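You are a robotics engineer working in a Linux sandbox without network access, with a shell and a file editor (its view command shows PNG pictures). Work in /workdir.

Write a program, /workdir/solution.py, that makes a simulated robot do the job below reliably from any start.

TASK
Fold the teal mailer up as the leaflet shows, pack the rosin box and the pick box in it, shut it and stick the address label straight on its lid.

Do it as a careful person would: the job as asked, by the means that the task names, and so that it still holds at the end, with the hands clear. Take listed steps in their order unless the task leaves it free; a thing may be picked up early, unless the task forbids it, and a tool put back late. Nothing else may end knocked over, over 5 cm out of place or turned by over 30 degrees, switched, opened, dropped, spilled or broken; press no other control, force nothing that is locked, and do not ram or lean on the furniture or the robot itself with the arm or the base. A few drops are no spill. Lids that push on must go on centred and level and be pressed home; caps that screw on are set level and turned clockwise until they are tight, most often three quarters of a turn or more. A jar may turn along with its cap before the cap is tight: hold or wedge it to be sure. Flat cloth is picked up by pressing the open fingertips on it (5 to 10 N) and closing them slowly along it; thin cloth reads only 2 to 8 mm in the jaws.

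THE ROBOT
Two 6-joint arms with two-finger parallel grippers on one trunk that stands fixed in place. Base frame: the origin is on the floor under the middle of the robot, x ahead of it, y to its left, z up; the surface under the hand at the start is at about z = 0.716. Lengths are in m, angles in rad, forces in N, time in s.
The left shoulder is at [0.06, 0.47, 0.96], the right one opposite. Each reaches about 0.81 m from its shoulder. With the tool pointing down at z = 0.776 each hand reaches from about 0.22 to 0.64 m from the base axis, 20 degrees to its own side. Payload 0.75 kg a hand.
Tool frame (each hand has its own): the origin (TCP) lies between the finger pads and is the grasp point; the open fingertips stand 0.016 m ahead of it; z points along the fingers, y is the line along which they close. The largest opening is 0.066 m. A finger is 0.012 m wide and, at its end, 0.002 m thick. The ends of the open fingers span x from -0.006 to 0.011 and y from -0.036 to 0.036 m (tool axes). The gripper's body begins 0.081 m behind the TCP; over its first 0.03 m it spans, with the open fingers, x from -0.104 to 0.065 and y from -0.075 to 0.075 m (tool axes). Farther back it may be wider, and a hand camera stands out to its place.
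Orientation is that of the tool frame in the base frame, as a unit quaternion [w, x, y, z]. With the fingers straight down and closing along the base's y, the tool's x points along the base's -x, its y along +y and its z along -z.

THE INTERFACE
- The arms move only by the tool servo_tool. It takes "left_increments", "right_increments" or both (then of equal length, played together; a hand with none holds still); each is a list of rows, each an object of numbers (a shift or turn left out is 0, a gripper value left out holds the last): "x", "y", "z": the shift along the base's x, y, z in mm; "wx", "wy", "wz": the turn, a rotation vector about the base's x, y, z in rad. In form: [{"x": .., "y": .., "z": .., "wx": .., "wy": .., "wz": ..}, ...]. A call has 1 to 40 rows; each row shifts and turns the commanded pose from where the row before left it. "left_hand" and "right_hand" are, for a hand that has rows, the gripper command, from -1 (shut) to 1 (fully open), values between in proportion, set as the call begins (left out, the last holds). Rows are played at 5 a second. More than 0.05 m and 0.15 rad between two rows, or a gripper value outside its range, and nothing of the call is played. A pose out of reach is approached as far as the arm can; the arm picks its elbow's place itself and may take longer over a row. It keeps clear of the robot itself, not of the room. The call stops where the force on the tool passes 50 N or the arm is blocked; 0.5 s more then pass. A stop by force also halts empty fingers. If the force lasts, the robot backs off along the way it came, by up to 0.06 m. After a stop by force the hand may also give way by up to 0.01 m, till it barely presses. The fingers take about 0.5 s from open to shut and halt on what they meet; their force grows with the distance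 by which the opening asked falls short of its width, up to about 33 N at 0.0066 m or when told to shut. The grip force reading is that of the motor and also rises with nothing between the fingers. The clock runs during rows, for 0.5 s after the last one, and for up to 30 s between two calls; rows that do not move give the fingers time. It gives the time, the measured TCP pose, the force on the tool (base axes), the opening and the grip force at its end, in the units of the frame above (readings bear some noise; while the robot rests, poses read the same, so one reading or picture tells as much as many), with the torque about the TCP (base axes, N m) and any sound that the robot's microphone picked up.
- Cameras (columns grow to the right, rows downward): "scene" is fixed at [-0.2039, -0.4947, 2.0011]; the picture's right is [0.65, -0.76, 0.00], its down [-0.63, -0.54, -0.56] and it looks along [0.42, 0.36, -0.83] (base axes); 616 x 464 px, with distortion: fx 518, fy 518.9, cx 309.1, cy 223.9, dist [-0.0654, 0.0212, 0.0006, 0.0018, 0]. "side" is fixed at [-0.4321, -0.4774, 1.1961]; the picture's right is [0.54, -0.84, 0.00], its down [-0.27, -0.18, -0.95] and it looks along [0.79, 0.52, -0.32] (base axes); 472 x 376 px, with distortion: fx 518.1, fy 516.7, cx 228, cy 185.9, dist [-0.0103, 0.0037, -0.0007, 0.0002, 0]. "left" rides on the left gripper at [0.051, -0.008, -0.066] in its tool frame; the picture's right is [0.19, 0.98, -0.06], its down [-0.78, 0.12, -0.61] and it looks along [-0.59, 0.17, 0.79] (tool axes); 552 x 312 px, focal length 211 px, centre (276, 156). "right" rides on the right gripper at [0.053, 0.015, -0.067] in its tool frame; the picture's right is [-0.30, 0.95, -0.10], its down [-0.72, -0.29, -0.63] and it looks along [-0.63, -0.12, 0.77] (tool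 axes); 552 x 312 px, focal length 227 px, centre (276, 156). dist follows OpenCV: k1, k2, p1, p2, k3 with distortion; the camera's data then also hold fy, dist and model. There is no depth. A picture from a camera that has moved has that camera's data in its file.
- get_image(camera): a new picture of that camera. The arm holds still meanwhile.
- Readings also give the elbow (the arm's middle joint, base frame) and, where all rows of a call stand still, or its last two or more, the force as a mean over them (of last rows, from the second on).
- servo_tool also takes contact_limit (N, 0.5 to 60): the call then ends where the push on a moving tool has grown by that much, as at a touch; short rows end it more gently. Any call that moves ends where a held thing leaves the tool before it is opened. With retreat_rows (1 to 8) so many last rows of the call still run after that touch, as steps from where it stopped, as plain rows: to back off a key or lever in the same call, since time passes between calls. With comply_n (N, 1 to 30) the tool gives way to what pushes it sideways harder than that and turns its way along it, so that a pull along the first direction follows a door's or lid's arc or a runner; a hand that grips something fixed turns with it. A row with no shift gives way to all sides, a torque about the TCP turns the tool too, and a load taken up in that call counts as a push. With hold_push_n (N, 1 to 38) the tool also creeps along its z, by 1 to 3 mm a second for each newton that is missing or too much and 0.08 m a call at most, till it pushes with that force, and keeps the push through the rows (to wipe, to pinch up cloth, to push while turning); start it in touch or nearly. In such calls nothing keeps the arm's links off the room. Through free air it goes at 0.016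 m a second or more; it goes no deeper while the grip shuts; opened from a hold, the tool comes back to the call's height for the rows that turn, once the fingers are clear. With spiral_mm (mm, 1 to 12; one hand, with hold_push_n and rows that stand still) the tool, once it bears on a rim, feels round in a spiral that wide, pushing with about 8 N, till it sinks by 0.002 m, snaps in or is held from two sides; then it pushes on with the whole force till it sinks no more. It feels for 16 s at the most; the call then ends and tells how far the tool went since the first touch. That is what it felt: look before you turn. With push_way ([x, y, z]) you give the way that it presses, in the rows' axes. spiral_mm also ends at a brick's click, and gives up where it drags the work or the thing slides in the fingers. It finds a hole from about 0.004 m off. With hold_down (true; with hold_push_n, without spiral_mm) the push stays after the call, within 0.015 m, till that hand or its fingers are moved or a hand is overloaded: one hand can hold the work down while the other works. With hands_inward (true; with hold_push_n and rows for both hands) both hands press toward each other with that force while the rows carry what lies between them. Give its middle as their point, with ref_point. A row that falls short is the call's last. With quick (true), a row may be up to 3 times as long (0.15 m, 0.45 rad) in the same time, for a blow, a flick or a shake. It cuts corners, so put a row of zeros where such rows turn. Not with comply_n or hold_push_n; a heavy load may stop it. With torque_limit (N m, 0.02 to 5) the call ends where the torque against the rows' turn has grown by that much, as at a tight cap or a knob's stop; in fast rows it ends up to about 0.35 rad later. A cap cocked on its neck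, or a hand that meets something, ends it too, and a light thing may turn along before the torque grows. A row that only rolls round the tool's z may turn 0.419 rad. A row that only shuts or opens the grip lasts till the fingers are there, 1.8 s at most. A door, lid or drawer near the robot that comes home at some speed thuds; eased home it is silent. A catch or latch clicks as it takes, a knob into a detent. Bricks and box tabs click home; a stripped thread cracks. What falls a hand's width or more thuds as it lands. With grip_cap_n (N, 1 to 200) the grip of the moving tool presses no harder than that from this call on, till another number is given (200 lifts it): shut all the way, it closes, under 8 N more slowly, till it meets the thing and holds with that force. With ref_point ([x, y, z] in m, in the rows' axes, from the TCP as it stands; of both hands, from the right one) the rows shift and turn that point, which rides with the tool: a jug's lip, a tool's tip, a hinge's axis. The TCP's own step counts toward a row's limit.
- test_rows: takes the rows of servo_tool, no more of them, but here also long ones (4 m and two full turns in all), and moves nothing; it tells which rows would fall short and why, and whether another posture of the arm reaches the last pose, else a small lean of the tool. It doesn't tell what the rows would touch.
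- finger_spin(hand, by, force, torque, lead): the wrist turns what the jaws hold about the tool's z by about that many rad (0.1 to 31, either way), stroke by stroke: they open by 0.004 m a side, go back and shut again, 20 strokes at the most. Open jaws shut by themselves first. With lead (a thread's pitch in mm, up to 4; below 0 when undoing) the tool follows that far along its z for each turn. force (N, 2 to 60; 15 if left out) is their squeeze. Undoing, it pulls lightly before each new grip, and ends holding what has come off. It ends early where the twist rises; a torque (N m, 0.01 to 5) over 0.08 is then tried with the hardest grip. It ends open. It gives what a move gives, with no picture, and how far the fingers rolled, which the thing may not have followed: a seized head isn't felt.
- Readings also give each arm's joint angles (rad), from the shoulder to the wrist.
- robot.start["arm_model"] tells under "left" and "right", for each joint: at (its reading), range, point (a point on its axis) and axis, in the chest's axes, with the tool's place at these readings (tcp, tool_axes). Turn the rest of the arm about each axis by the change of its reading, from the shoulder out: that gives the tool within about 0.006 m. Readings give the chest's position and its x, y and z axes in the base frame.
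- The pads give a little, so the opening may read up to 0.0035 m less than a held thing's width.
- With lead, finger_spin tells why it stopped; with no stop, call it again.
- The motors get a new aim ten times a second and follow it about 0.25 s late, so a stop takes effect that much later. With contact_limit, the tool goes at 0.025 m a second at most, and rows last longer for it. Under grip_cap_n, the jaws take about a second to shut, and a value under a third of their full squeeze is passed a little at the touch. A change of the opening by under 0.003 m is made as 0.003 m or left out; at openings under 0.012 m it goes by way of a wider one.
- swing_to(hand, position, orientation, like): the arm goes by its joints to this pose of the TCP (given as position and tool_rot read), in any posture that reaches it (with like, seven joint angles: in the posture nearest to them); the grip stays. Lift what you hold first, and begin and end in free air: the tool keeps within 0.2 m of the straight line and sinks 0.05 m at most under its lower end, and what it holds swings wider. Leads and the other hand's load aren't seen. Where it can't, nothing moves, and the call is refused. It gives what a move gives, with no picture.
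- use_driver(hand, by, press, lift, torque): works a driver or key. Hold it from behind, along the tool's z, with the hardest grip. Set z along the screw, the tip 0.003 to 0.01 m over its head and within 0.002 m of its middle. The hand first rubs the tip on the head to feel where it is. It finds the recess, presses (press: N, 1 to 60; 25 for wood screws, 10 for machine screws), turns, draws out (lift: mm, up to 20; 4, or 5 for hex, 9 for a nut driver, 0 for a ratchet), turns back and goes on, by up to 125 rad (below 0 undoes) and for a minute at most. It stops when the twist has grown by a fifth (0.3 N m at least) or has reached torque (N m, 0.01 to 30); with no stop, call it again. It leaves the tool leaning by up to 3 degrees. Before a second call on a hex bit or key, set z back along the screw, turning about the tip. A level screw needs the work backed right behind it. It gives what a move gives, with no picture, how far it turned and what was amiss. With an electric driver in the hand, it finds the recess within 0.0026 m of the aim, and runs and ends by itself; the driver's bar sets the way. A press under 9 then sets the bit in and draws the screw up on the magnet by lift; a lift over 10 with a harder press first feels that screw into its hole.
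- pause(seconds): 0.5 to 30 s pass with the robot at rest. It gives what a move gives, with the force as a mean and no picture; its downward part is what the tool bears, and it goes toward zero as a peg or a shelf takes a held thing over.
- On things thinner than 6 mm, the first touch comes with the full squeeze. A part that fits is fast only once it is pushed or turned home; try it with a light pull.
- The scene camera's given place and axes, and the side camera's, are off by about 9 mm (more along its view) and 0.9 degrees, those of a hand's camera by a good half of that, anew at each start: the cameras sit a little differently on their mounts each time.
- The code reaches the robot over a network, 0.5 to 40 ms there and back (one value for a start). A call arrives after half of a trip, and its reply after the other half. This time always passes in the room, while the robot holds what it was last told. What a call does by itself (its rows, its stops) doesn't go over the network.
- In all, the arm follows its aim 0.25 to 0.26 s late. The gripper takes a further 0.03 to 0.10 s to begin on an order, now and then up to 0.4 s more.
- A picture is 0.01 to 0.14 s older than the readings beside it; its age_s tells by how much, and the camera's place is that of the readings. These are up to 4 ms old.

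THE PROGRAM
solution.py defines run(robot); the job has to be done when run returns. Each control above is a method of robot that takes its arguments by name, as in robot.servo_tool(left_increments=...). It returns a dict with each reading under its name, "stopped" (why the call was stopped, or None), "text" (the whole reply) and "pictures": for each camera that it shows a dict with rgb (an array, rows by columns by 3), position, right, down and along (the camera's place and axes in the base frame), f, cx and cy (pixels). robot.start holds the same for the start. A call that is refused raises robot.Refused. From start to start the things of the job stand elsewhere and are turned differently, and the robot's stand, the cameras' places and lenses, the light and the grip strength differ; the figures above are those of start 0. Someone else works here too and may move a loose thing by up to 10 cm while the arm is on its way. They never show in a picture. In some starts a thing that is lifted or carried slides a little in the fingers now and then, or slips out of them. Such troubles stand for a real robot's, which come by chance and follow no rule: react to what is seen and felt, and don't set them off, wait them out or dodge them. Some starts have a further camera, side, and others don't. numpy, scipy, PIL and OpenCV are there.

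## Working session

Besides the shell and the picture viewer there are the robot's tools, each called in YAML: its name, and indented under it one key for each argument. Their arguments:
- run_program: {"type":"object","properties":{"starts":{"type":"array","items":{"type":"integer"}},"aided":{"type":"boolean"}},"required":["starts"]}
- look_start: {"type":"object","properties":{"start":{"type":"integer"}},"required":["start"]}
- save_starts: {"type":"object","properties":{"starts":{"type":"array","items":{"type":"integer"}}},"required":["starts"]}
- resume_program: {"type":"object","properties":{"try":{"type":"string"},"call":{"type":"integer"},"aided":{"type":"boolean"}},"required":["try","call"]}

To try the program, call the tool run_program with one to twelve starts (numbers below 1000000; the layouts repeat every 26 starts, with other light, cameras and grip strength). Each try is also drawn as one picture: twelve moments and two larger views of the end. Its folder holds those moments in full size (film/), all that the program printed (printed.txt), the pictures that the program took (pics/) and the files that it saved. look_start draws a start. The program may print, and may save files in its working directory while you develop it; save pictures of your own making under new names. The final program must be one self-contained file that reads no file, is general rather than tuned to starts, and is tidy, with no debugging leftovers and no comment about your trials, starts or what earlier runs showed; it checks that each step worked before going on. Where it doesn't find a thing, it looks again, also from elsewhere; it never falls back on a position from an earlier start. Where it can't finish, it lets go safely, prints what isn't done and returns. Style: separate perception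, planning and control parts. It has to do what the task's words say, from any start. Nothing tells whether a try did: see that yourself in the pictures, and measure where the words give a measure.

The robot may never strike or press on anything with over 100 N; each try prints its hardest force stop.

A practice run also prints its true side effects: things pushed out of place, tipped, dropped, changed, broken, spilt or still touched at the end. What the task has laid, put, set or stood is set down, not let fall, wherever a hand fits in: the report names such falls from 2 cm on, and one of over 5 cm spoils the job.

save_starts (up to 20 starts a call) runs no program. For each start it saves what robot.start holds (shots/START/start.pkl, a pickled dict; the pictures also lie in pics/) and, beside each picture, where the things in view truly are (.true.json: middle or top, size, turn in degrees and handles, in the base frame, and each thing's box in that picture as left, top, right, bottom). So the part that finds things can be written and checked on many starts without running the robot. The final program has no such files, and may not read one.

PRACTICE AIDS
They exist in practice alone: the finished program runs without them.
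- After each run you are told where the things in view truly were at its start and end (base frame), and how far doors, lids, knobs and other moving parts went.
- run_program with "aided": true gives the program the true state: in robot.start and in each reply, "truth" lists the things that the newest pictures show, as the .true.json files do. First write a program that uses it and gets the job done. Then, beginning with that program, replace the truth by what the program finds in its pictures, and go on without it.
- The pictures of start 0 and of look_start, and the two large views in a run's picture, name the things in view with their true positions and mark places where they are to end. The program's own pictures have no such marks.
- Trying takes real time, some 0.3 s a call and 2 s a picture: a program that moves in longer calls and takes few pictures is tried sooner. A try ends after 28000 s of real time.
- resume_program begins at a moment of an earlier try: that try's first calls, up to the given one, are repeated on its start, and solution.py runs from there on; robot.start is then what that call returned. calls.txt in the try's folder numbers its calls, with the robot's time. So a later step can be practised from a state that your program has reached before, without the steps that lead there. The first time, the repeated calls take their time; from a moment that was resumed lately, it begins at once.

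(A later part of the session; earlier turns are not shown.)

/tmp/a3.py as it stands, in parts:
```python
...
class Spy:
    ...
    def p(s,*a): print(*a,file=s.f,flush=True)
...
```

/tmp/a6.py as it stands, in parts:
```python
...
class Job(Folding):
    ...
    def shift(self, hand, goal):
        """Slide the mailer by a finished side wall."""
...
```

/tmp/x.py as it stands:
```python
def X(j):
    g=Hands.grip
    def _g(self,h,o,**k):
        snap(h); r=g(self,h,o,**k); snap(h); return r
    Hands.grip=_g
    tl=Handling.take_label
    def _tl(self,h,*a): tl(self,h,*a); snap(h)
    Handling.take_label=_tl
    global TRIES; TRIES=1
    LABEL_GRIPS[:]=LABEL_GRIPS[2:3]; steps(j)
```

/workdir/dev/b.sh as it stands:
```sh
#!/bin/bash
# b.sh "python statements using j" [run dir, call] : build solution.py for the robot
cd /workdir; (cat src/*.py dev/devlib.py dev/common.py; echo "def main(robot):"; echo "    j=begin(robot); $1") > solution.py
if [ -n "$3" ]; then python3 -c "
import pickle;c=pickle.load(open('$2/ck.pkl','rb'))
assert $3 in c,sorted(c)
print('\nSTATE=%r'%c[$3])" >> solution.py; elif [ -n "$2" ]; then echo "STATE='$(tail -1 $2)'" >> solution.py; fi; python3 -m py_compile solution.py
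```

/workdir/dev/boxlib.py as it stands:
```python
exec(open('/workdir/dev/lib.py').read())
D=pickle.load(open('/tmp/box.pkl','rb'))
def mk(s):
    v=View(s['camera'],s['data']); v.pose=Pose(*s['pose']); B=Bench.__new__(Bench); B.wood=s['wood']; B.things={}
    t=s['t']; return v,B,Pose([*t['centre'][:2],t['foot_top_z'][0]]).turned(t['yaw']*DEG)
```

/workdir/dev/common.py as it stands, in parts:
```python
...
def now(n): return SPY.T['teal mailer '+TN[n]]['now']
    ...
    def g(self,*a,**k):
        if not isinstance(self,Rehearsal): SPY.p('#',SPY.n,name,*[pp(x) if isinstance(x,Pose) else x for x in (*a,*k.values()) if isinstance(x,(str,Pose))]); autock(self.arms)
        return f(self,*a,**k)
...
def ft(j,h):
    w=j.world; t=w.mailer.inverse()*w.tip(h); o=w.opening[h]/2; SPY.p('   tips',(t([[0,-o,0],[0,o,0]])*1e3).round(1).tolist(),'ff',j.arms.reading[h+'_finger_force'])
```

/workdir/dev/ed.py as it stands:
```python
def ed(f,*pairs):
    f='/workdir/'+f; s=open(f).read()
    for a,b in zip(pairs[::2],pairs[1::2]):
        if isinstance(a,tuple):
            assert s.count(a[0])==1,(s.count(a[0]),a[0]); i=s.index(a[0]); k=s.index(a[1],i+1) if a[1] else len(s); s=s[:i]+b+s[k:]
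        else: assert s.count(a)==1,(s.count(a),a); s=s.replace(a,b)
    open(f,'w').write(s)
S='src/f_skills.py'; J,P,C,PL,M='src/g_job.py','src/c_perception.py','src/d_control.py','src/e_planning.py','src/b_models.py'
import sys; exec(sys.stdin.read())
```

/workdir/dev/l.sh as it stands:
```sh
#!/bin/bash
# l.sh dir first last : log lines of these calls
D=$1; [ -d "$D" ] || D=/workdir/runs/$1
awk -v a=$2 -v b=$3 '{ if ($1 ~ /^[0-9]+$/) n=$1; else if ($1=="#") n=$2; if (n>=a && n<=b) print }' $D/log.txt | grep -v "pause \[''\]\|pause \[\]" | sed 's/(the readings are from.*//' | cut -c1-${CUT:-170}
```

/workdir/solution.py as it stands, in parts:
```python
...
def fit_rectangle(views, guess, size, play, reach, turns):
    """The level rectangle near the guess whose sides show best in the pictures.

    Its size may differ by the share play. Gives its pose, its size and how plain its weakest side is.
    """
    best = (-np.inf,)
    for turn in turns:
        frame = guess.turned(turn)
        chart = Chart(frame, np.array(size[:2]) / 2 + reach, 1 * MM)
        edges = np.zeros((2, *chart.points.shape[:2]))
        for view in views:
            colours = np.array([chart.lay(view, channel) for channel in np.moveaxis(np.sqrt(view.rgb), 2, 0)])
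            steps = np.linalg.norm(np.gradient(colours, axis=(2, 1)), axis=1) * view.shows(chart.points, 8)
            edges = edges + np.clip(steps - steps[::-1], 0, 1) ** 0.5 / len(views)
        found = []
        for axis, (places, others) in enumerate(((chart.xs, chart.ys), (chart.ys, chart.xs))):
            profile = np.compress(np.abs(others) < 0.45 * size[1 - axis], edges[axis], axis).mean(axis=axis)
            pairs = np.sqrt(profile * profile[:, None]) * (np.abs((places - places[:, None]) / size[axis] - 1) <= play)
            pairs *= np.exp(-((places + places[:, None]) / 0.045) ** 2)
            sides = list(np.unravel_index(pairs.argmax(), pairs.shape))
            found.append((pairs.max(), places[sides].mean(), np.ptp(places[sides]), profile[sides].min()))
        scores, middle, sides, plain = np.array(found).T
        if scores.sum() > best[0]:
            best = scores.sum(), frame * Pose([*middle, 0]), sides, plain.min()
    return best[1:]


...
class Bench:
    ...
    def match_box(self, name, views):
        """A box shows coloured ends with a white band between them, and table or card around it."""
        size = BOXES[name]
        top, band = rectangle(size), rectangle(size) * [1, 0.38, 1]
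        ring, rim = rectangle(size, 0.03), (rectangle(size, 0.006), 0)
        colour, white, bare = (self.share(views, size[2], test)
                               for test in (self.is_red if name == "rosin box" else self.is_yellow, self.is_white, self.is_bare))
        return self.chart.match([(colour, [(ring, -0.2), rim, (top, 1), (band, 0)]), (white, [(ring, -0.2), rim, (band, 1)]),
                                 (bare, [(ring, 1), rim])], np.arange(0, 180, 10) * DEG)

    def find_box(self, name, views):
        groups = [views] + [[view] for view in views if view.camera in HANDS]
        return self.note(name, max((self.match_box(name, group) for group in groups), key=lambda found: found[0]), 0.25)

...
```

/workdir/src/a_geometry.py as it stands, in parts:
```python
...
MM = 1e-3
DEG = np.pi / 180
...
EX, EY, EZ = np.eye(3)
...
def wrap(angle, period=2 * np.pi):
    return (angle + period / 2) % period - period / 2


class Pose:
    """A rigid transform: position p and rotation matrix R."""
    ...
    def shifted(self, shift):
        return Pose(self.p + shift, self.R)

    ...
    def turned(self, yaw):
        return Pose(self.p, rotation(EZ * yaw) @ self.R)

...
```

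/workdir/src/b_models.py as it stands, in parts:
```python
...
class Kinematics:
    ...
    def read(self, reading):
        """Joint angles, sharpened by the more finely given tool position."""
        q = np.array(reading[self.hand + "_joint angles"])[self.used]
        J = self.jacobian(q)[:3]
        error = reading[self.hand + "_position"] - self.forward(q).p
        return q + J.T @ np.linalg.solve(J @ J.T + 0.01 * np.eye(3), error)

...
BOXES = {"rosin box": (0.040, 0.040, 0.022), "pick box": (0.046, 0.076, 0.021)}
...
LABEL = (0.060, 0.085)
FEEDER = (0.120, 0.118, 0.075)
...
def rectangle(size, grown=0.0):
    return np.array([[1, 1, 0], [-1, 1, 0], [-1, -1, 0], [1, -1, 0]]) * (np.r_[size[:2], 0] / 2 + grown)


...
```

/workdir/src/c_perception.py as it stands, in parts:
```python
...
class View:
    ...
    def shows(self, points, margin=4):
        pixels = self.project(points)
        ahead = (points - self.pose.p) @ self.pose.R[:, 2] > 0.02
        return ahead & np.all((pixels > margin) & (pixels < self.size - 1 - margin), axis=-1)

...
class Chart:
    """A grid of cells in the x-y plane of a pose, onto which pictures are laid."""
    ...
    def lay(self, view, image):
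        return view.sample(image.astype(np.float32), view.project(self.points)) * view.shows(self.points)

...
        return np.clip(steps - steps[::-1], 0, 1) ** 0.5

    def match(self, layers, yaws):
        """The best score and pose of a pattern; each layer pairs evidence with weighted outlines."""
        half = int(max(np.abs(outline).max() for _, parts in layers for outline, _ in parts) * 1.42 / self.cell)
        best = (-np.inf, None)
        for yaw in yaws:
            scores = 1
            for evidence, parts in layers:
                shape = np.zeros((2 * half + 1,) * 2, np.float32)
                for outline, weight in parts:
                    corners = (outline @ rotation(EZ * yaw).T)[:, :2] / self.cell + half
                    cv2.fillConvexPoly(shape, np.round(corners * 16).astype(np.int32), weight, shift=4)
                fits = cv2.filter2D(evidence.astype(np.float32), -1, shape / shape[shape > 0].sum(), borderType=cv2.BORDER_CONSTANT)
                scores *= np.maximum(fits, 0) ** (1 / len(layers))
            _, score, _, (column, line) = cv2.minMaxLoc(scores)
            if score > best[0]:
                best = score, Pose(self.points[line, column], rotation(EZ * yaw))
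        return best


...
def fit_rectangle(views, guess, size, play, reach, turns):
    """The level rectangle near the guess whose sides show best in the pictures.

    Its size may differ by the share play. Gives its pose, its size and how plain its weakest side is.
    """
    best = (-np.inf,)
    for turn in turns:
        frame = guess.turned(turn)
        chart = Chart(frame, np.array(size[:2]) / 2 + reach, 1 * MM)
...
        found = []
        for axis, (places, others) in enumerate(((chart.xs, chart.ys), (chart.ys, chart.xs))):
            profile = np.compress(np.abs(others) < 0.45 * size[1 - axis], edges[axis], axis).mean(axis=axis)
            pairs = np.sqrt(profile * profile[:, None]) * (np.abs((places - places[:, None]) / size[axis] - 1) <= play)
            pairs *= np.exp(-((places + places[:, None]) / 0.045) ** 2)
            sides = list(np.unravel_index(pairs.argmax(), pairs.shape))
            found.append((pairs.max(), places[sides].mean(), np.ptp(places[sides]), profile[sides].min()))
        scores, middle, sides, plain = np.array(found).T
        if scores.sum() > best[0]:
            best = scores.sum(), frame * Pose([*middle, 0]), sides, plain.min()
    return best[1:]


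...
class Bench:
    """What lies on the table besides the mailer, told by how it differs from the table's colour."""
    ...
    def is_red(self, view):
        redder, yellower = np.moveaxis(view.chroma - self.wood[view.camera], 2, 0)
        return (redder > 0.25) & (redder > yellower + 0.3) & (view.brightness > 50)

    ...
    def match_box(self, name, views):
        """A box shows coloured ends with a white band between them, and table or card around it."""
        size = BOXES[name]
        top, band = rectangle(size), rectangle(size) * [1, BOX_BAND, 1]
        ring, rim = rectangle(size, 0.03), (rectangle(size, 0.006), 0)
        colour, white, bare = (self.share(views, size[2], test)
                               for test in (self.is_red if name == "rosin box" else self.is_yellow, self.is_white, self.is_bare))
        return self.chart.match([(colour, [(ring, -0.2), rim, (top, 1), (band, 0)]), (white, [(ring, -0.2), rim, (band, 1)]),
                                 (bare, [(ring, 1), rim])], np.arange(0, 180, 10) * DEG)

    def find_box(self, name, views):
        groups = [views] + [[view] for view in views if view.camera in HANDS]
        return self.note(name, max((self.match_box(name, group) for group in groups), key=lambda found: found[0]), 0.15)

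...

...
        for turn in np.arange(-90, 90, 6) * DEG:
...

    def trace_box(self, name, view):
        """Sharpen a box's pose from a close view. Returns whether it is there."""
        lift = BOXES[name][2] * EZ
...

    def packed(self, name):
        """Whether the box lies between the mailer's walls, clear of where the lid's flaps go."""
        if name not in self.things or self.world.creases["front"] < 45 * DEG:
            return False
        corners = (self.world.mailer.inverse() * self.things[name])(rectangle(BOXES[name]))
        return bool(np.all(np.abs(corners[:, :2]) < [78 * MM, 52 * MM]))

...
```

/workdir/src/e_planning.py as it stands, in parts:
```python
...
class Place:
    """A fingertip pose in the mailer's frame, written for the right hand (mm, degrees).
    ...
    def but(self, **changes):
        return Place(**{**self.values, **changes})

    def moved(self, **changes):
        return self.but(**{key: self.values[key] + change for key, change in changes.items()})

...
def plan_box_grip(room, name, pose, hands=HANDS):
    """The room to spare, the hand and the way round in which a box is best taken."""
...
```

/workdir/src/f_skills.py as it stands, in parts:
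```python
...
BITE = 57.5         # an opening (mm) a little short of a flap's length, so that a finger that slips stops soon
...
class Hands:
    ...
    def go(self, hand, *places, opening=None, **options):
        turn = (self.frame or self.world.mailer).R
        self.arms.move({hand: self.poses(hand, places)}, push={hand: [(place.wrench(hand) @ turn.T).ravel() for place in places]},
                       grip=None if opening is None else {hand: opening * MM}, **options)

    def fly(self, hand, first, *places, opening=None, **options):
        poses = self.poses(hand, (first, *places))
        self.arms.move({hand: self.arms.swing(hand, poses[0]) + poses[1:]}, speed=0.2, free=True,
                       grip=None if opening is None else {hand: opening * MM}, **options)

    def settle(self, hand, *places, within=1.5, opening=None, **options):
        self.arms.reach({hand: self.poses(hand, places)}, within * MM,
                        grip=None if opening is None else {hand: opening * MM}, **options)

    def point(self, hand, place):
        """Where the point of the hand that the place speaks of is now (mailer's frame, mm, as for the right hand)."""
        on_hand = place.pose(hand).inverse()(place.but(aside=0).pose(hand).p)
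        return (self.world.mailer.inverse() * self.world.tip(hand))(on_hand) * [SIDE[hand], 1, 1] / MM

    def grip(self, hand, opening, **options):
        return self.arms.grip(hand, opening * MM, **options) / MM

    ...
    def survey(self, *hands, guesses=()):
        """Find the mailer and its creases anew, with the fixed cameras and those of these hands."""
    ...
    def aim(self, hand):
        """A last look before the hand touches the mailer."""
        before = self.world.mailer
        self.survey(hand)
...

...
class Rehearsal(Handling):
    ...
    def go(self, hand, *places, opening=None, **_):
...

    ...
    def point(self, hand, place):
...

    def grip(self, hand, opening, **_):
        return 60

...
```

```bash
cd /workdir && grep -n "^import\|^from" src/a_geometry.py && python3 dev/ed.py <<'EOF'
ed(P,'''    def match(self, layers, yaws):''','''    def edges(self, view):
        """How plainly the picture's colour steps along x, and along y."""
        colours = np.array([self.lay(view, channel) for channel in np.moveaxis(np.sqrt(view.rgb), 2, 0)])
        steps = np.linalg.norm(np.gradient(colours, axis=(2, 1)), axis=1) * view.shows(self.points, 8)
        return np.clip(steps - steps[::-1], 0, 1) ** 0.5

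    def match(self, layers, yaws):''',
('''        edges = np.zeros((2, *chart.points.shape[:2]))''','''        found = []
        for axis, (places'''),'''        edges = np.mean([chart.edges(view) for view in views], axis=0)
''',
'''rectangle(size) * [1, 0.38, 1]''','''rectangle(size) * [1, BOX_BAND, 1]''',
'''key=lambda found: found[0]), 0.25)''','''key=lambda found: found[0]), 0.15)''',
('''    def trace_box(self''','''    def packed('''),'''    def spot_box(self, name, view, guess):
        """A score and the pose of a box's top near the guess, turned any way: by its edges and those of its band."""
        width, length = np.array(BOXES[name][:2]) / (2 * MM)
        strokes = [(0, x, y) for x in (-1, 1) for y in (-0.4, 0.4)] + [(1, 0, y) for y in (-1, -BOX_BAND, BOX_BAND, 1)]
        red, found = self.is_red(view), []
        for turn in np.arange(-90, 90, 6) * DEG:
            chart = Chart(guess.turned(turn), (0.1, 0.1), 2 * MM)
            sides, ends = chart.edges(view)
            lines = (cv2.dilate(cv2.blur(sides, (1, int(length / 2))), np.ones((1, 3))),
                     cv2.dilate(cv2.blur(ends, (int(0.9 * width), 1)), np.ones((3, 1))))
            scores = np.mean([shift(np.abs(lines[axis]) ** 0.5, (y * length / 2, x * width / 2), order=0)
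                              for axis, x, y in strokes], axis=0) ** 2
            scores *= (cv2.blur(chart.lay(view, red), (17, 17)) > 0.03) == (name == "rosin box")
            found.append((scores.max(), Pose(chart.points.reshape(-1, 3)[scores.argmax()], guess.turned(turn).R)))
        return max(found, key=lambda each: each[0])

    def trace_box(self, name, view):
        """Sharpen a box's pose from a close view. Returns whether it is there."""
        lift = BOXES[name][2] * EZ
        score, top = self.spot_box(name, view, self.things[name].shifted(lift))
        top = fit_rectangle([view], top, BOXES[name], 0.12, 7 * MM, np.arange(-6, 6.1, 1) * DEG)[0]
        return self.note(name, (score, top.shifted(-lift)), 0.68)

''')
ed(M,'''LABEL = (0.060''','''BOX_BAND = 0.38  # the share of a box's length that the white band across its middle takes up
LABEL = (0.060''')
EOF
sed -i 's/^from scipy.ndimage import \(.*\)$/from scipy.ndimage import \1, shift/' src/a_geometry.py
cat > /tmp/t.py <<'EOF'
exec(open('/workdir/dev/boxlib.py').read())
import time
rng=np.random.default_rng(1); R=[]; t0=time.time()
def note(s,n,f,l): s.f=f
Bench.note=note
for i,s in enumerate(D):
    v,B,T=mk(s); name=s['name']; size=BOXES[name]; top=T.shifted(size[2]*EZ)
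    if Chart(top,(.01,.01),2*MM).lay(v,v.teal_votes).mean()>.5: continue
    B.things[name]=T.shifted(np.r_[rng.uniform(-.035,.035,2),0]).turned(rng.uniform(-3,3)); B.trace_box(name,v); sc,q=B.f
    per=90 if name[0]=='r' else 180
    e=lambda p:(np.linalg.norm(p.p-T.p)*1e3,abs(wrap((p.yaw-T.yaw)/DEG,per)))
    red=Chart(top,(.016,.016),2*MM).lay(v,B.is_red(v)).mean()
    a=rng.uniform(0,6.3); B.things[name]=T.shifted(np.r_[np.cos(a),np.sin(a),0]*.11); B.trace_box(name,v); sc0,p0=B.f
    R.append((sc,*e(q),red if name[0]=='r' else np.nan,red if name[0]=='p' else np.nan,sc0*(e(p0)[0]>12),e(p0)[0]))
    if e(q)[0]>8 or e(q)[1]>3 or sc<.78 or R[-1][5]>.66 or R[-1][3]<.12: print(s['d'][5:],s['n'],name[0],f"h{s['h']*1e3:.0f}",np.round(R[-1],2).tolist())
R=np.array(R); print(len(R),time.time()-t0); np.set_printoptions(suppress=True); print(np.nanpercentile(R,[0,5,50,95,100],axis=0).round(2))
EOF
python3 /tmp/t.py | tail -40
```

```text
6:import copy
7:import re
8:from collections import namedtuple
9:from contextlib import suppress
10:from functools import cached_property
12:import cv2
13:import numpy as np
14:from scipy.ndimage import gaussian_filter1d, map_coordinates
15:from scipy.spatial import cKDTree
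058_start13 409 p h93 [1.0, 5.53, 0.05, nan, 0.0, 0.83, 46.19]
059_start7 77 r h127 [0.9, 0.39, 0.26, 0.1, nan, 0.0, 10.31]
075_start26 488 p h53 [1.0, 4.94, 1.2, nan, 0.0, 0.77, 26.47]
075_start45 94 p h53 [0.84, 8.49, 0.3, nan, 0.0, 0.0, 8.07]
075_start49 438 r h87 [1.0, 3.41, 0.76, 0.46, nan, 0.82, 21.86]
286 111.80075144767761
[[  0.8    0.34   0.     0.1    0.     0.     0.38]
 [  0.89   0.83   0.05   0.18   0.     0.     1.21]
 [  0.95   2.69   0.53   0.4    0.     0.     5.78]
 [  1.     6.43   1.89   0.49   0.     0.58  85.28]
 [  1.     8.49   2.95   0.55   0.     0.83 169.95]]
```

```bash
cd /workdir && grep -n "def wrap" -A3 src/a_geometry.py && python3 dev/ed.py <<'EOF'
ed(P,'''            found.append((scores.max(), Pose(chart.points.reshape(-1, 3)[scores.argmax()], guess.turned(turn).R)))
''','''            least_turn = wrap(turn, np.pi / 2) if width == length else turn
            found.append((scores.max(), Pose(chart.points.reshape(-1, 3)[scores.argmax()], guess.turned(least_turn).R)))
''')
ed(S,'''        things[name] = plan_box_grip(self.room, name, things[name], [hand])[2]
        for height in (120, 45, 28):
''','''        for height in (120, 45, 28):
            things[name] = plan_box_grip(self.room, name, things[name], [hand])[2]
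''')
EOF
CUT=200 dev/l.sh 075_start26 84 96 | head -30; grep -n "plan\|drag" runs/075_start26/log.txt | head -14 | cut -c1-150; CUT=200 dev/l.sh 075_start28 130 168 | grep -v note
```

```text
53:def wrap(angle, period=2 * np.pi):
54-    return (angle + period / 2) % period - period / 2
55-
56-
84 L -305,-314,5 | R362,365,727/-141/t1
85 L -304,-315,3 e0,-1,-2 w47.2 | R362,365,727/-141
86 L -305,-313,80 |
87 L -304,-312,126 |
# 87 drag 418,-28/-95
   tight left j5 1.07 slack 0.01
   tight left j5 1.07 slack 0.01
88 L -189,0,10 e1,0,-2 w0.0 |
89 R 111,85,11 w0.0 |
TROUBLE 89 a hand cannot reach where it has to go < drag make_room
# 89 recover
   tight left j5 1.33 slack 0.01
   tight left j5 1.33 slack 0.01
90 L -189,2,99 e1,2,4 w22.0 |
   tight left j5 1.21 slack 0.0
   tight left j5 1.21 slack 0.0
91 L -216,-310,260 w65.9 |
92 R 111,85,94 w22.0 |
93 R 165,152,261 e-1,-2,1 w65.9 |
  see 1116/1465 err 3,-2/-0.6
52:  plan R385,20/-90 L L L R L R L L L R L L R R L R
89:# 87 drag 418,-28/-95
94:TROUBLE 89 a hand cannot reach where it has to go < drag make_room
119:  plan R385,20/-90 L L L R L R L L L R L L R R L R
120:# 115 drag 417,-27/-95
126:TROUBLE 118 a hand cannot reach where it has to go < drag make_room
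151:  plan R385,20/-90 L L L R L R L L L R L L R R L R
152:# 144 drag 417,-27/-95
158:TROUBLE 147 a hand cannot reach where it has to go < drag make_room
183:  plan R385,20/-90 L L L R L R L L L R L L R R L R
184:# 173 drag 417,-27/-95
190:TROUBLE 176 a hand cannot reach where it has to go < drag make_room
215:  plan R385,20/-90 L L L R L R L L L R L L R R L R
216:# 202 drag 417,-27/-95
130 L -106,84,1 F0,-1,18 w66.1 |
131 L -105,84,0 F-9,-9,14 w65.0 | M345,-59,730/-90
132 L -105,85,-1 F4,3,26 w65.7 |
133 L -105,84,-1 F3,2,26 w61.9 |
134 L -110,75,12 e-4,-1,-1 w57.0 | lid=-1 LW=1 M341,-57,730/-89
135 L -110,75,12 e-4,-1,-1 |
136 L -105,79,75 w65.7 | M339,-57,730/-89
# 136 pinch left fore
137 L -105,85,32 |
  see 552/824 err 1,1/0.5
141 L -105,84,6 |
142 L -106,84,1 F-3,-2,21 w66.1 |
143 L -105,84,0 F-8,-9,13 w65.0 | M340,-56,730/-89
144 L -105,85,-1 F5,5,25 w66.1 |
145 L -105,83,-1 F2,2,26 w62.3 | M340,-57,730/-89
146 L -109,75,12 e-3,-2,-1 w56.2 | M338,-55,730/-87
147 L -109,75,12 e-3,-2,-1 |
148 L -106,80,75 w66.1 | M337,-54,730/-87
149 L -106,92,41 w54.0 |
150 R 40,-17,16 e0,-2,1 w60.0 |
151 R 41,-16,5 F-2,-1,20 |
152 R 41,-16,4 F-2,-4,28 |
153 R 41,-16,4 F2,-10,35 |
  see 535/854 err 0,0/0.2
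157 L -104,93,7 e3,1,2 |
158 L -106,92,4 |
159 L -102,25,45 e3,-5,0 |
161 L -174,34,122 |
162 L -225,-72,149 w66.1 |
163 R 45,-14,105 | M337,-55,730/-87
164 R 224,-73,150 w66.1 |
  see 482/1307 1000/1307 997/1309 996/1306 err 0,1/0.5
TROUBLE 168 the back crease is at 0 degrees < inspect do_next_step
# 168 recover
```

```bash
cd /workdir && python3 dev/ed.py <<'EOF'
ed(S,'''        spots = [Place(x, y, 1.5, twist=twist) for x, y, twist in spots]''','''        spots = [Place(x, y, 1.5, twist=twist, fore=fore) for fore in (0, 15) for x, y, twist in spots]''')
EOF
cat > dev/pinch.py <<'EOF'
import re,sys,glob
for d in sorted(sum([glob.glob(f'/workdir/runs/{a}*') for a in sys.argv[2:]],[])):
    L=open(d+'/log.txt').read().split('\n'); step=''
    for i,l in enumerate(L):
        m=re.match(r'# (\d+) (\w+) ?(\w*)',l)
        if not m: continue
        if m[2]!='pinch': step=m[2]; continue
        if not re.search(sys.argv[1],step): continue
        rows=[x for x in L[i+1:i+30] if re.match(r'\d+ [LR] ',x)]
        k=next((n for n,x in enumerate(rows) if int(x.split()[2].split(',')[2])>50),None)
        if k is None or k<7: continue
        r=rows[k-6:k+1]; g=lambda p,x:(re.search(p,x) or [0,''])[1]
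        M=[g(r' M(\S+)',x) for x in rows[:k+1] if ' M' in x]
        print(d[14:].replace('_start','/'),m[1],step.split('_')[1][:2],m[3][0],'|',r[0].split()[2],'|',r[1].split()[2].split(',')[2],g(r' F(\S+)',r[1]),'|',g(r' F(\S+)',r[2]),'|',r[3].split()[2],g(r' w(\S+)',r[3]),'|',r[4].split()[2],g(r' F(\S+)',r[4]),'w',g(r' w(\S+)',r[4]),g(r'\| (.*?)( M|$)',r[4])[:24],M[-1] if M else '')
EOF
python3 dev/pinch.py back 063 075
```

```text
063/13 77 ba r | 106,84,1 | 0 8,-7,20 | -1,3,25 | 106,83,-1 62.0 | 109,77,12  w 61.1 back=23 RBE=10 327,12,730/-102/tilt3
063/19 98 ba l | -105,86,2 | 1 -5,-8,17 | 1,3,25 | -105,84,1 60.6 | -109,74,13  w 59.0 back=21 LBE=11 373,83,726/-93/tilt3
063/2 120 ba l | -105,85,1 | 0 -9,-9,12 | 4,6,27 | -105,83,0 61.8 | -110,76,12  w 56.7 M349,-57,730/-91 348,-56,730/-91
063/2 132 ba l | -107,85,1 | 0 -9,-10,13 | -5,-3,27 | -106,84,-1 61.8 | -110,77,12  w 56.4 M347,-55,730/-90 346,-55,730/-89
063/2 145 ba l | -108,84,1 | 1 -13,-12,17 | 2,3,28 | -107,83,0 62.4 | -110,77,12  w 56.4 M345,-53,730/-88 343,-53,730/-88
063/2 208 ba l | -107,84,1 | 0 -11,-9,13 | 0,2,28 | -107,83,0 62.4 | -110,76,12  w 57.0 back=1 lid=-1 LBE=1 LW=1 341,-52,730/-86
063/2 223 ba l | -107,84,1 | 0 -10,-10,15 | 3,4,27 | -107,83,0 62.4 | -110,78,13  w 59.4 back=23 LBE=11 339,-50,733/-84/tilt3
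063/23 111 ba l | -107,84,2 | 1 -5,-10,13 | 1,4,26 | -106,84,0 61.9 | -111,73,13  w 60.4 back=22 LBE=12 390,43,732/-97/tilt5
063/3 98 ba l | -106,84,2 | 1 -6,-8,14 | 3,5,26 | -106,83,0 61.6 | -109,77,14 8,8,10 w 60.4 back=22 LBE=12 379,6,727/-90/tilt3
063/6 109 ba l | -106,85,2 | 0 -8,-5,12 | -2,0,27 | -106,83,0 62.1 | -110,78,13 10,7,10 w 60.0 back=23 LBE=10 333,-102,722/-81/tilt3
063/7 147 ba r | 105,86,3 | 1  | -4,5,26 | 105,84,1 61.4 | 110,76,14  w 60.0 back=23 RBE=9 339,55,725/-91/tilt3
075/26 222 ba r | 105,84,2 | 1 7,-9,14 | -3,5,27 | 106,84,0 63.0 | 110,76,13  w 61.6 back=23 RBE=9 380,20,721/-91/tilt3
075/28 110 ba l | -106,84,1 | 0 -10,-10,14 | 5,5,24 | -106,84,0 61.6 | -110,76,12  w 57.0 lid=-1 344,-59,730/-90
075/28 123 ba l | -106,84,1 | 0 -9,-9,14 | 4,3,26 | -105,84,-1 61.9 | -110,75,12  w 57.0 lid=-1 LW=1 339,-57,730/-89
075/28 136 ba l | -106,84,1 | 0 -8,-9,13 | 5,5,25 | -105,83,-1 62.3 | -109,75,12  w 56.2 M338,-55,730/-87 337,-54,730/-87
075/28 198 ba l | -107,84,0 | 0 -8,-8,12 | 0,0,26 | -106,83,0 61.9 | -110,75,12  w 55.9 lid=-1 334,-53,730/-85
075/28 210 ba l | -106,84,0 | 0 -10,-8,14 | 2,3,26 | -106,83,0 63.1 | -110,77,13  w 61.2 back=22 LBE=13 332,-51,733/-84/tilt3
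075/29 107 ba l | -105,85,2 | 1 -8,-8,12 | 0,1,25 | -106,83,1 61.2 | -109,77,13  w 56.1 M360,-49,724/-90 360,-49,724/-89
075/29 122 ba l | -106,84,3 | 1 -10,-10,14 | 1,2,24 | -106,83,1 62.2 | -109,77,13  w 57.0 M359,-47,724/-88 358,-47,724/-88
075/29 135 ba l | -106,84,2 | 1 -9,-9,13 | 3,3,26 | -106,83,1 62.1 | -109,77,14 9,8,9 w 58.5 M358,-46,724/-87 357,-46,724/-87
075/29 196 ba l | -105,85,2 | 1 -7,-6,13 | 3,3,23 | -105,83,1 61.5 | -109,78,14 9,8,10 w 59.7 back=23 LBE=12 357,-44,727/-85/tilt3
075/31 107 ba l | -105,84,2 | 1 -7,-8,13 | 1,1,25 | -105,83,0 62.5 | -110,75,12  w 56.9 M348,-57,714/-89 347,-57,714/-89
075/31 120 ba l | -108,84,2 | 1 -11,-10,16 | 1,2,27 | -107,84,0 62.2 | -110,76,13  w 57.8 lid=-1 344,-56,714/-88
075/31 132 ba l | -107,84,1 | 0 -11,-9,14 | 3,2,27 | -106,83,0 62.5 | -110,76,12  w 56.6 M342,-54,714/-87 341,-54,714/-86
075/31 193 ba l | -107,84,1 | 0 -10,-9,15 | 3,4,28 | -107,83,0 61.4 | -109,76,13  w 57.8 M341,-53,714/-85 340,-53,714/-85
075/31 205 ba l | -106,84,1 | 0 -8,-7,14 | 3,3,25 | -106,83,0 62.5 | -109,76,13  w 58.6 lid=-1 339,-51,714/-84
075/31 267 ba l | -106,84,1 | 1 -9,-7,15 | 2,1,28 | -105,83,0 61.9 | -109,76,13  w 58.2 back=1 lid=-1 336,-49,714/-83
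075/31 279 ba l | -107,83,1 | 1 -11,-9,18 | -1,1,27 | -106,82,0 63.4 | -108,76,13  w 57.5 back=2 334,-47,716/-82/tilt1
075/31 291 ba l | -107,84,1 | 1 -10,-7,15 | 2,1,28 | -106,83,0 62.5 | -110,78,13  w 59.4 back=23 LBE=12 331,-46,718/-80/tilt4
075/40 107 ba l | -107,83,1 | 1 -7,-13,15 | 1,3,28 | -106,84,0 62.6 | -110,74,13  w 60.0 back=21 LBE=14 372,6,720/-98/tilt3
075/46 95 ba l | -105,84,2 | 1 -6,-10,14 | 2,3,27 | -105,83,0 62.7 | -110,74,13  w 61.3 back=23 LBE=11 360,6,718/-96/tilt3
075/49 99 ba r | 106,84,2 | 1 7,-6,15 | -1,2,28 | 106,83,0 62.0 | 109,76,13  w 56.6 lid=-1 364,38,727/-98
075/49 111 ba r | 106,86,3 | 1 6,-5,15 | -2,3,28 | 106,84,0 60.5 | 110,77,13  w 56.9 back=1 RBE=1 362,37,728/-100/tilt1
075/49 123 ba r | 106,84,2 | 1 9,-8,18 | -1,1,28 | 106,83,0 62.4 | 110,79,13  w 59.3 back=23 RBE=12 361,36,731/-101/tilt4
```

```bash
cd /workdir; python3 dev/pinch.py 'front|side' 075 | cut -c1-130; cat dev/x.sh; cat dev/xlib.py | head -40
```

```text
075/26 276 fr r | 100,-85,2 | 0  | 0,-2,28 | 103,-85,0 61.7 | 99,-79,13 9,-10,24 w 60.7 front=25 lid=1 RFE=3 385,21,718/-91
075/26 385 si l | -193,-1,2 | 1  | 0,2,21 | -193,-4,0 61.2 | -186,-1,13 -10,-9,27 w 60.1 LI=25 399,16,718/-90
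075/26 437 si r | 192,0,2 | 1  | 0,1,23 | 195,-3,0 62.6 | 187,0,14 11,-10,28 w 61.7 RT=2 RI=23 403,15,718/-91
075/28 271 fr r | 100,-86,2 | 0  | -1,0,22 | 103,-86,0 60.0 | 99,-80,12 10,-10,23 w 58.9 front=23 RFE=7 383,14,730/-85
075/28 438 si l | -192,-1,1 | 1  | 3,4,18 | -194,-4,0 61.6 | -189,-2,13 -12,-10,27 w 60.4 LI=24 393,21,730/-89
075/28 490 si r | 192,-1,2 | 1  | -3,3,19 | 194,-4,0 61.6 | 188,-1,13 11,-9,24 w 60.4 RI=25 394,23,730/-90
075/29 278 fr l | -100,-85,1 | 1  | 5,2,23 | -103,-84,0 61.5 | -102,-81,14 -14,-12,30 w 60.5 front=24 LFE=7 380,-9,724/-89
075/29 382 si l | -193,-1,2 | 2  | 3,3,20 | -193,-4,1 61.0 | -190,-5,14 -15,-15,30 w 59.8 back=83 LI=24 386,-5,724/-90
075/29 433 si r | 192,-1,1 | 1  | -1,3,24 | 192,-4,0 61.7 | 190,-5,13 13,-12,29 w 60.5 RI=24 386,-1,724/-90
075/31 351 fr l | -100,-84,1 | 0  | 3,2,19 | -103,-84,0 62.2 | -100,-80,13 -11,-10,24 w 61.0 front=25 LFE=4 381,-9,714/-88
075/31 467 si l | -192,-1,2 | 1  | 1,6,25 | -193,-4,0 61.4 | -188,-1,13 -11,-11,25 w 60.4 LI=24 392,-7,714/-94
075/31 528 si r | 194,-2,2 | 2  | 0,4,24 | 194,-3,1 60.4 | 189,-2,13 13,-11,29 w 59.6 RI=24 383,-1,714/-89
075/40 170 fr l | -100,-85,1 | 0  | 0,-1,27 | -105,-87,0 61.2 | -100,-79,13 -7,-7,23 w 60.2 front=24 back=87 lid=1 L 385,1,718/-89
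075/40 286 si l | -193,0,1 | 1  | 0,3,18 | -195,-4,1 61.9 | -186,-1,13 -8,-7,24 w 61.0 LT=1 LI=23 387,-4,718/-92
075/40 347 si r | 193,0,1 | 0  | -1,2,21 | 195,-4,0 61.4 | 186,0,13 8,-7,24 w 60.5 RI=24 381,6,718/-90
075/46 156 fr r | 100,-86,1 | 0  | -1,1,26 | 103,-87,0 61.0 | 100,-81,13 8,-12,28 w 59.9 front=24 RFE=3 401,-55,715/-83
075/46 282 si l | -194,-1,1 | 0  | 3,4,19 | -195,-4,0 61.0 | -188,-1,12 -13,-9,27 w 60.2 LI=24 405,13,715/-84
075/46 332 si r | 193,-1,2 | 2  | 0,3,20 | 193,-4,0 60.8 | 187,-1,14 10,-12,26 w 59.9 RI=25 405,14,715/-83
075/49 187 fr r | 99,-85,2 | 1  | -3,1,22 | 101,-84,0 61.6 | 100,-81,13 12,-7,24 w 60.5 front=25 lid=1 RFE=3 390,44,727/-99
075/49 289 si l | -192,0,2 | 1  | 0,5,24 | -193,-3,0 62.8 | -189,-3,13 -12,-12,28 w 61.6 LT=2 LI=24 397,20,727/-92
075/49 340 si r | 192,0,2 | 1  | 0,3,22 | 193,-4,1 62.0 | 189,-2,14 14,-11,28 w 60.8 RT=1 RI=24 398,24,727/-91
#!/bin/bash
# x.sh run call : experiment X(j) of /tmp/x.py from a checkpoint
cd /workdir; dev/b.sh "X(j)" runs/$1 $2; cat /tmp/x.py >> solution.py
import numpy as np, json, pickle
from scipy.spatial.transform import Rotation as Rot
def q2R(q): return Rot.from_quat([q[1],q[2],q[3],q[0]]).as_matrix()
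DOWN=np.diag([-1.,1,-1])
def Rz(a): return Rot.from_euler('z',a,degrees=True).as_matrix()
def Ry(a): return Rot.from_euler('y',a,degrees=True).as_matrix()
def Rx(a): return Rot.from_euler('x',a,degrees=True).as_matrix()
def rv(R): return Rot.from_matrix(R).as_rotvec()
class X:
    def __init__(s,robot):
        s.robot=robot; s.r=robot.start; s.log=[]; s.T={}; s.f=open('log.txt','w'); s.n=0
        s.cmd={h:(np.array(s.r[h+'_position']),q2R(s.r[h+'_tool_rot'])) for h in('left','right')}
        s.truth(s.r); s.log.append(dict(kind='start',r={k:v for k,v in s.r.items() if k!='pictures'}))
    def p(s,*a): print(*a,file=s.f,flush=True)
    def truth(s,r):
        t=r.get('truth',[]); t=t.get('things',[]) if isinstance(t,dict) else t
        for x in t: s.T[x['name']]=x
        return t
    def rows(s,h,pts,v=0.03,wv=0.12):
        out=[]
        for p,R in pts:
            p0,R0=s.cmd[h]; d=np.array(p)-p0; w=rv(R@R0.T)
            n=int(max(np.linalg.norm(d)/v,np.linalg.norm(w)/wv))+1
            out+=[dict(zip(['x','y','z','wx','wy','wz'],map(float,list(d*1000/n)+list(w/n))))]*n
            s.cmd[h]=(np.array(p,float),R)
        return out
    def path(s,h,pts,v=0.03,wv=0.12,**kw):
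        rows=s.rows(h,pts,v,wv)
        for i in range(0,len(rows),40):
            r=s.robot.servo_tool(**{h+'_increments':rows[i:i+40]},**kw); s.r=r; s.n+=1
            if r['stopped']: break
        p,R=s.cmd[h]
        s.p(s.n,h,(p*1000).round(1),'err',((r[h+'_position']-p)*1000).round(1),np.degrees(rv(q2R(r[h+'_tool_rot'])@R.T)).round(1),r['stopped'] or '','F',r[h+'_contact_force'],'w',r[h+'_width'],r['t'],[l for l in r['text'].split('\n') if not l.startswith(('left_','right_','t:','chest')) and 'allow' not in l] or '')
        s.log.append(dict(kind='move',h=h,cmd=dict(s.cmd),r=r)); s.truth(r)
        return r
    def go(s,h,p,R,**kw): return s.path(h,[(p,R)],**kw)
    def pic(s,c):
        r=s.robot.get_image(camera=c); t=s.truth(r); s.n+=1
        s.log.append(dict(kind='pic',cam=c,pic=r['pictures'][c],truth=t,r=s.r,n=s.n))
        s.p(s.n,'pic',c,{x['name'][12:]:x['now'] for x in t if abs(x.get('now',0))>0.5},[(x['centre'],x['yaw'],x['tilt']) for x in t if x['name']=='teal mailer'])
```

```bash
cd /workdir && cat > /tmp/x.py <<'EOF'

def X(j):
    hand='left'; self=j
    def pinch(pivot,cap,lean='fore',way=1,bite=BITE):
        def leaning(angle, opening=66, press=0):
            return pivot.but(**{lean: way * angle}, press=press, aside=np.sign(pivot.values["aside"]) * opening / 2)
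        SPY.p('# variant cap',cap)
        self.fly(hand, pivot.moved(z=100), pivot.moved(z=30), opening=66)
        self.aim(hand)
        self.settle(hand, pivot.moved(z=5))
        self.go(hand, pivot, pivot.but(press=16), speed=0.03); ft(j,hand)
        card = self.point(hand, pivot)[2]
        self.go(hand, leaning(-4.2, press=16)); ft(j,hand)
        table = self.point(hand, leaning(0, -66))[2]
        level = np.clip((table - card) / 66 / DEG, -3.2, -2) + 0.2
        SPY.p('level',(table - card) / 66 / DEG)
        self.go(hand, leaning(level, press=15), leaning(level, press=19)); ft(j,hand)
        self.grip(hand, bite, grip_cap_n=cap); ft(j,hand)
        lifting = [leaning(level + lift, 61, 19 + lift) for lift in (0.3, 0.6, 0.9, 1.2)]
        pivot = pivot.moved(**{"y": -3 * way} if lean == "fore" else {"x": -3})
        self.go(hand, *lifting); ft(j,hand)
        for angle in (1, 5, 10, 16, 22):
            self.go(hand,leaning(angle, 61, 20)); ft(j,hand)
        opening = self.grip(hand, bite)
        self.go(hand, leaning(22, press=8), leaning(22), leaning(22).moved(z=5), leaning(22).moved(z=60), opening=66, grip_cap_n=200)
        self.survey(hand)
        return now('back')>1
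    for cap in (9,14,20):
        if pinch(Place(106, 51.3, 1.5, aside=-33),cap): break
EOF
dev/x.sh 075_start31 107
```

```text
(no output)
```

resume_program:
  try: "075_start31"
  call: 107
  aided: true

```text
start 31: the program ran to its end; ended at 262 s after 60 calls; force stops 0; side effects: none; picture: runs/078_start31/film.png
truly, at the start (base frame, m): teal mailer middle [0.323, -0.123, 0.714], turned -99.0 degrees; rosin box middle [0.356, 0.168, 0.724], turned -96.0 degrees; teal mailer inside top [0.327, -0.124, 0.716], turned -99.0 degrees; pick box middle [0.46, 0.108, 0.723], turned -180.0 degrees; address label middle [0.248, -0.436, 0.788], turned -95.0 degrees; teal mailer right back ear middle [0.389, -0.249, 0.714], turned to 0.0 degrees (shut 90.0, open 0.0); teal mailer right lid wing middle [0.474, -0.254, 0.714], turned to 0.0 degrees (shut 90.0, open 0.0); teal mailer left inner wall middle [0.354, 0.069, 0.714], turned to 0.0 degrees (shut 90.0, open 0.0); teal mailer left wall top middle [0.349, 0.035, 0.714], turned to 0.0 degrees (shut 90.0, open 0.0); teal mailer left outer wall middle [0.343, 0.0, 0.714], turned to -0.0 degrees (shut 90.0, open 0.0); teal mailer right outer wall middle [0.304, -0.247, 0.714], turned to -0.0 degrees (shut 90.0, open 0.0); teal mailer right wall top middle [0.298, -0.281, 0.714], turned to 0.0 degrees (shut 90.0, open 0.0); teal mailer left front ear middle [0.258, 0.002, 0.714], turned to -0.0 degrees (shut 90.0, open 0.0); teal mailer left back ear middle [0.424, -0.024, 0.714], turned to 0.0 degrees (shut 90.0, open 0.0); teal mailer right inner wall middle [0.293, -0.315, 0.714], turned to 0.0 degrees (shut 90.0, open 0.0); teal mailer back wall middle [0.408, -0.137, 0.714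], turned to -0.0 degrees (shut 90.0, open 0.0)
truly, at the end (base frame, m): teal mailer middle [0.339, -0.053, 0.714], turned -86.0 degrees; rosin box middle [0.348, 0.343, 0.724], turned -96.0 degrees; teal mailer inside top [0.343, -0.053, 0.716], turned -86.0 degrees; pick box middle [0.447, 0.329, 0.723], turned -179.0 degrees; address label middle [0.248, -0.436, 0.788], turned -95.0 degrees; teal mailer left back ear middle [0.415, 0.066, 0.714], turned to 0.0 degrees (shut 90.0, open 0.0); teal mailer left outer wall middle [0.33, 0.072, 0.714], turned to -0.0 degrees (shut 90.0, open 0.0); teal mailer left lid wing middle [0.501, 0.064, 0.715], turned to 0.9 degrees (shut 90.0, open 0.0); teal mailer left wall top middle [0.328, 0.107, 0.714], turned to 0.3 degrees (shut 90.0, open 0.0); teal mailer back wall middle [0.424, -0.047, 0.714], turned to 0.4 degrees (shut 90.0, open 0.0); teal mailer left inner wall middle [0.325, 0.141, 0.714], turned to 0.0 degrees (shut 90.0, open 0.0); teal mailer lid middle [0.508, -0.041, 0.714], turned to -0.5 degrees (shut 90.0, open 0.0); teal mailer left front ear middle [0.247, 0.055, 0.714], turned to 0.1 degrees (shut 90.0, open 0.0); teal mailer right inner wall middle [0.352, -0.247, 0.714], turned to -0.0 degrees (shut 90.0, open 0.0); teal mailer right wall top middle [0.35, -0.212, 0.714], turned to 0.1 degrees (shut 90.0, open 0.0); label feeder middle [0.288, -0.44, 0.75], turned -95.0 degrees
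truly, parts that move: teal mailer right back ear turns from 90 (shut) to 0 (open) degrees: 0 at the start, 0 to 0 on the way, 0 at the end; teal mailer right lid wing turns from 90 (shut) to 0 (open) degrees: 0 at the start, 0 to 0 on the way, 0 at the end; teal mailer left inner wall turns from 90 (shut) to 0 (open) degrees: 0 at the start, 0 to 0 on the way, 0 at the end; teal mailer left wall top turns from 90 (shut) to 0 (open) degrees: 0 at the start, 0 to 0.3 on the way, 0.3 at the end; teal mailer left outer wall turns from 90 (shut) to 0 (open) degrees: -0 at the start, -0 to -0 on the way, -0 at the end; teal mailer right outer wall turns from 90 (shut) to 0 (open) degrees: -0 at the start, -0 to -0 on the way, -0 at the end; teal mailer right wall top turns from 90 (shut) to 0 (open) degrees: 0 at the start, 0 to 0.1 on the way, 0.1 at the end; teal mailer left front ear turns from 90 (shut) to 0 (open) degrees: -0 at the start, -0 to 0.1 on the way, 0.1 at the end
```

```bash
cd /workdir && CUT=130 dev/l.sh $(ls runs | tail -1) 0 999 | sed ':a;N;$!ba;s/\n   tips/ tips/g' | head -70
```

```text
108 L -106,83,32 w66.0 | M352,-60,714/-91 R348,343,724/-96 P447,329,723/-179 A248,-436,788/-95
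  see 597/771 err 1,2/0.5
112 L -106,84,7 |
113 L -106,85,2 F3,5,22 | tips [[-106.1, 52.2, 1.7], [-106.0, 118.2, 2.0]] ff 0.0
114 L -106,86,0 F-8,-8,13 | tips [[-106.3, 52.9, 2.5], [-106.2, 118.3, -1.6]] ff 0.0
level -2.804616323915493
115 L -106,85,0 F6,6,26 | tips [[-106.2, 52.3, 1.2], [-106.1, 118.3, -1.3]] ff 0.1
116 L -106,83,0 F-3,-4,24 w61.3 | tips [[-106.0, 52.6, 1.3], [-105.9, 113.9, -1.2]] ff 8.6
117 L -107,83,1 w58.7 | back=1 LBE=1 M351,-60,714/-90 tips [[-106.7, 54.1, 1.3], [-106.8, 112.7, 0.3]] ff 5.3
118 L -108,81,2 e-2,3,0 w58.1 | back=3 LBE=2 M349,-59,714/-90 tips [[-108.0, 52.4, 1.7], [-108.2, 110.5, 2.9]] ff 2.7
119 L -109,81,4 e-3,2,0 F9,8,10 | back=6 LBE=5 tips [[-108.5, 51.8, 1.5], [-108.8, 109.3, 6.9]] ff 3.1
120 L -109,79,7 e-3,1,0 | back=10 LBE=9 M349,-58,714/-90 tips [[-108.9, 50.8, 1.7], [-109.5, 107.7, 11.8]] ff 2.0
121 L -110,77,9 e-4,-1,-1 w56.2 | LW=1 M348,-58,714/-90 tips [[-109.6, 50.0, 1.8], [-110.3, 104.1, 17.0]] ff 0.1
122 L -111,75,12 e-5,-2,-1 | M348,-57,714/-89 tips [[-110.5, 48.8, 1.9], [-111.1, 101.0, 22.8]] ff 0.1
123 L -111,75,12 e-5,-2,-1 |
124 L -106,79,76 w66.0 | M346,-57,714/-89
  see 689/824 err 1,2/0.2
128 L -106,83,31 |
  see 595/769 err 1,2/0.2
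132 L -107,85,7 |
133 L -107,85,1 F-3,-1,23 | tips [[-107.2, 51.7, 0.7], [-107.2, 117.7, 0.9]] ff 0.1
134 L -107,85,0 F-8,-8,12 | tips [[-107.1, 52.1, 2.1], [-107.3, 117.8, -2.4]] ff 0.1
level -2.646932939881626
135 L -107,85,0 F5,6,26 | tips [[-106.9, 52.0, 0.7], [-107.1, 118.0, -1.7]] ff 0.1
136 L -107,83,-1 F-2,-2,29 w61.0 | tips [[-106.6, 52.2, 0.7], [-106.6, 113.2, -1.8]] ff 13.3
137 L -107,83,1 w58.8 | back=1 LBE=1 tips [[-106.8, 54.0, 1.1], [-107.2, 112.8, 0.2]] ff 5.6
138 L -108,82,2 e-2,3,0 F9,9,8 | back=3 LBE=3 M345,-56,714/-88 tips [[-108.2, 52.6, 1.0], [-108.7, 110.9, 2.7]] ff 4.5
139 L -109,81,4 e-3,2,-1 | back=6 LBE=5 M344,-55,714/-88 tips [[-109.1, 51.5, 1.1], [-109.9, 109.6, 6.2]] ff 4.5
140 L -110,79,6 e-4,1,0 | back=10 LBE=10 M343,-55,714/-88 tips [[-109.9, 50.6, 1.4], [-110.7, 107.9, 11.5]] ff 3.8
141 L -111,78,9 e-5,0,-1 w56.2 | tips [[-110.3, 50.5, 1.5], [-111.1, 104.6, 16.6]] ff 0.1
142 L -111,76,12 e-5,0,-1 | tips [[-110.3, 50.2, 1.7], [-110.8, 102.5, 22.4]] ff 0.1
143 L -111,76,12 e-5,0,-1 |
144 L -107,79,74 w66.0 | M342,-55,714/-88
  see 690/820 err 1,2/0.5
148 L -106,84,32 |
  see 587/766 err 2,2/0.5
152 L -106,85,6 |
153 L -107,84,1 F0,1,24 | tips [[-107.1, 51.4, 1.3], [-106.9, 117.4, 1.3]] ff 0.1
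154 L -107,85,0 F-9,-9,15 w65.4 | tips [[-107.0, 52.3, 2.4], [-106.8, 117.6, -1.7]] ff 0.2
level -2.634050708694355
155 L -107,85,0 F-1,0,27 w66.0 | tips [[-106.6, 51.8, 1.4], [-106.6, 117.8, -1.2]] ff 0.0
156 L -106,83,0 F4,3,28 w61.4 | tips [[-106.4, 52.6, 1.0], [-106.3, 114.0, -1.4]] ff 13.3
157 L -107,83,1 F8,7,11 w60.2 | back=2 LBE=1 M342,-55,714/-87 tips [[-106.5, 53.3, 1.4], [-106.6, 113.5, 0.6]] ff 8.7
158 L -108,82,2 e-2,3,0 | back=4 LBE=2 tips [[-107.5, 52.0, 1.3], [-108.2, 112.1, 2.8]] ff 8.1
159 L -109,81,4 e-3,3,0 | back=7 LBE=4 M341,-54,714/-87 tips [[-108.3, 51.4, 1.5], [-109.1, 111.2, 6.8]] ff 8.2
160 L -109,80,7 e-3,2,0 | back=11 LBE=9 M341,-53,714/-87 tips [[-109.1, 50.5, 1.6], [-109.9, 109.4, 11.9]] ff 7.1
161 L -110,77,9 e-4,0,0 w56.9 | lid=-1 M341,-53,714/-86 tips [[-109.8, 50.0, 1.8], [-110.2, 104.8, 17.1]] ff 0.0
162 L -110,76,12 e-4,0,0 | tips [[-110.0, 49.9, 2.0], [-110.6, 102.7, 23.0]] ff 0.0
163 L -110,76,13 e-4,0,0 |
164 L -106,79,75 w65.8 | M339,-53,714/-86
  see 695/822 err 2,2/0.0
```

```bash
cd /workdir && python3 - <<'EOF'
s=open('/tmp/x.py').read()
s=s.replace("def pinch(pivot,cap,lean='fore',way=1,bite=BITE):","def pinch(pivot,cap,bite,more,lean='fore',way=1):").replace("press=press, aside","press=press+more*(press>17), aside")
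s=s[:s.index("    for cap in")]+"""    for v in ((9,54,0),(12,54,6),(16,52,10)):
        if pinch(Place(106, 51.3, 1.5, aside=-33),*v): break
"""
open('/tmp/x.py','w').write(s)
EOF
dev/x.sh 075_start31 107
```

```text
(no output)
```

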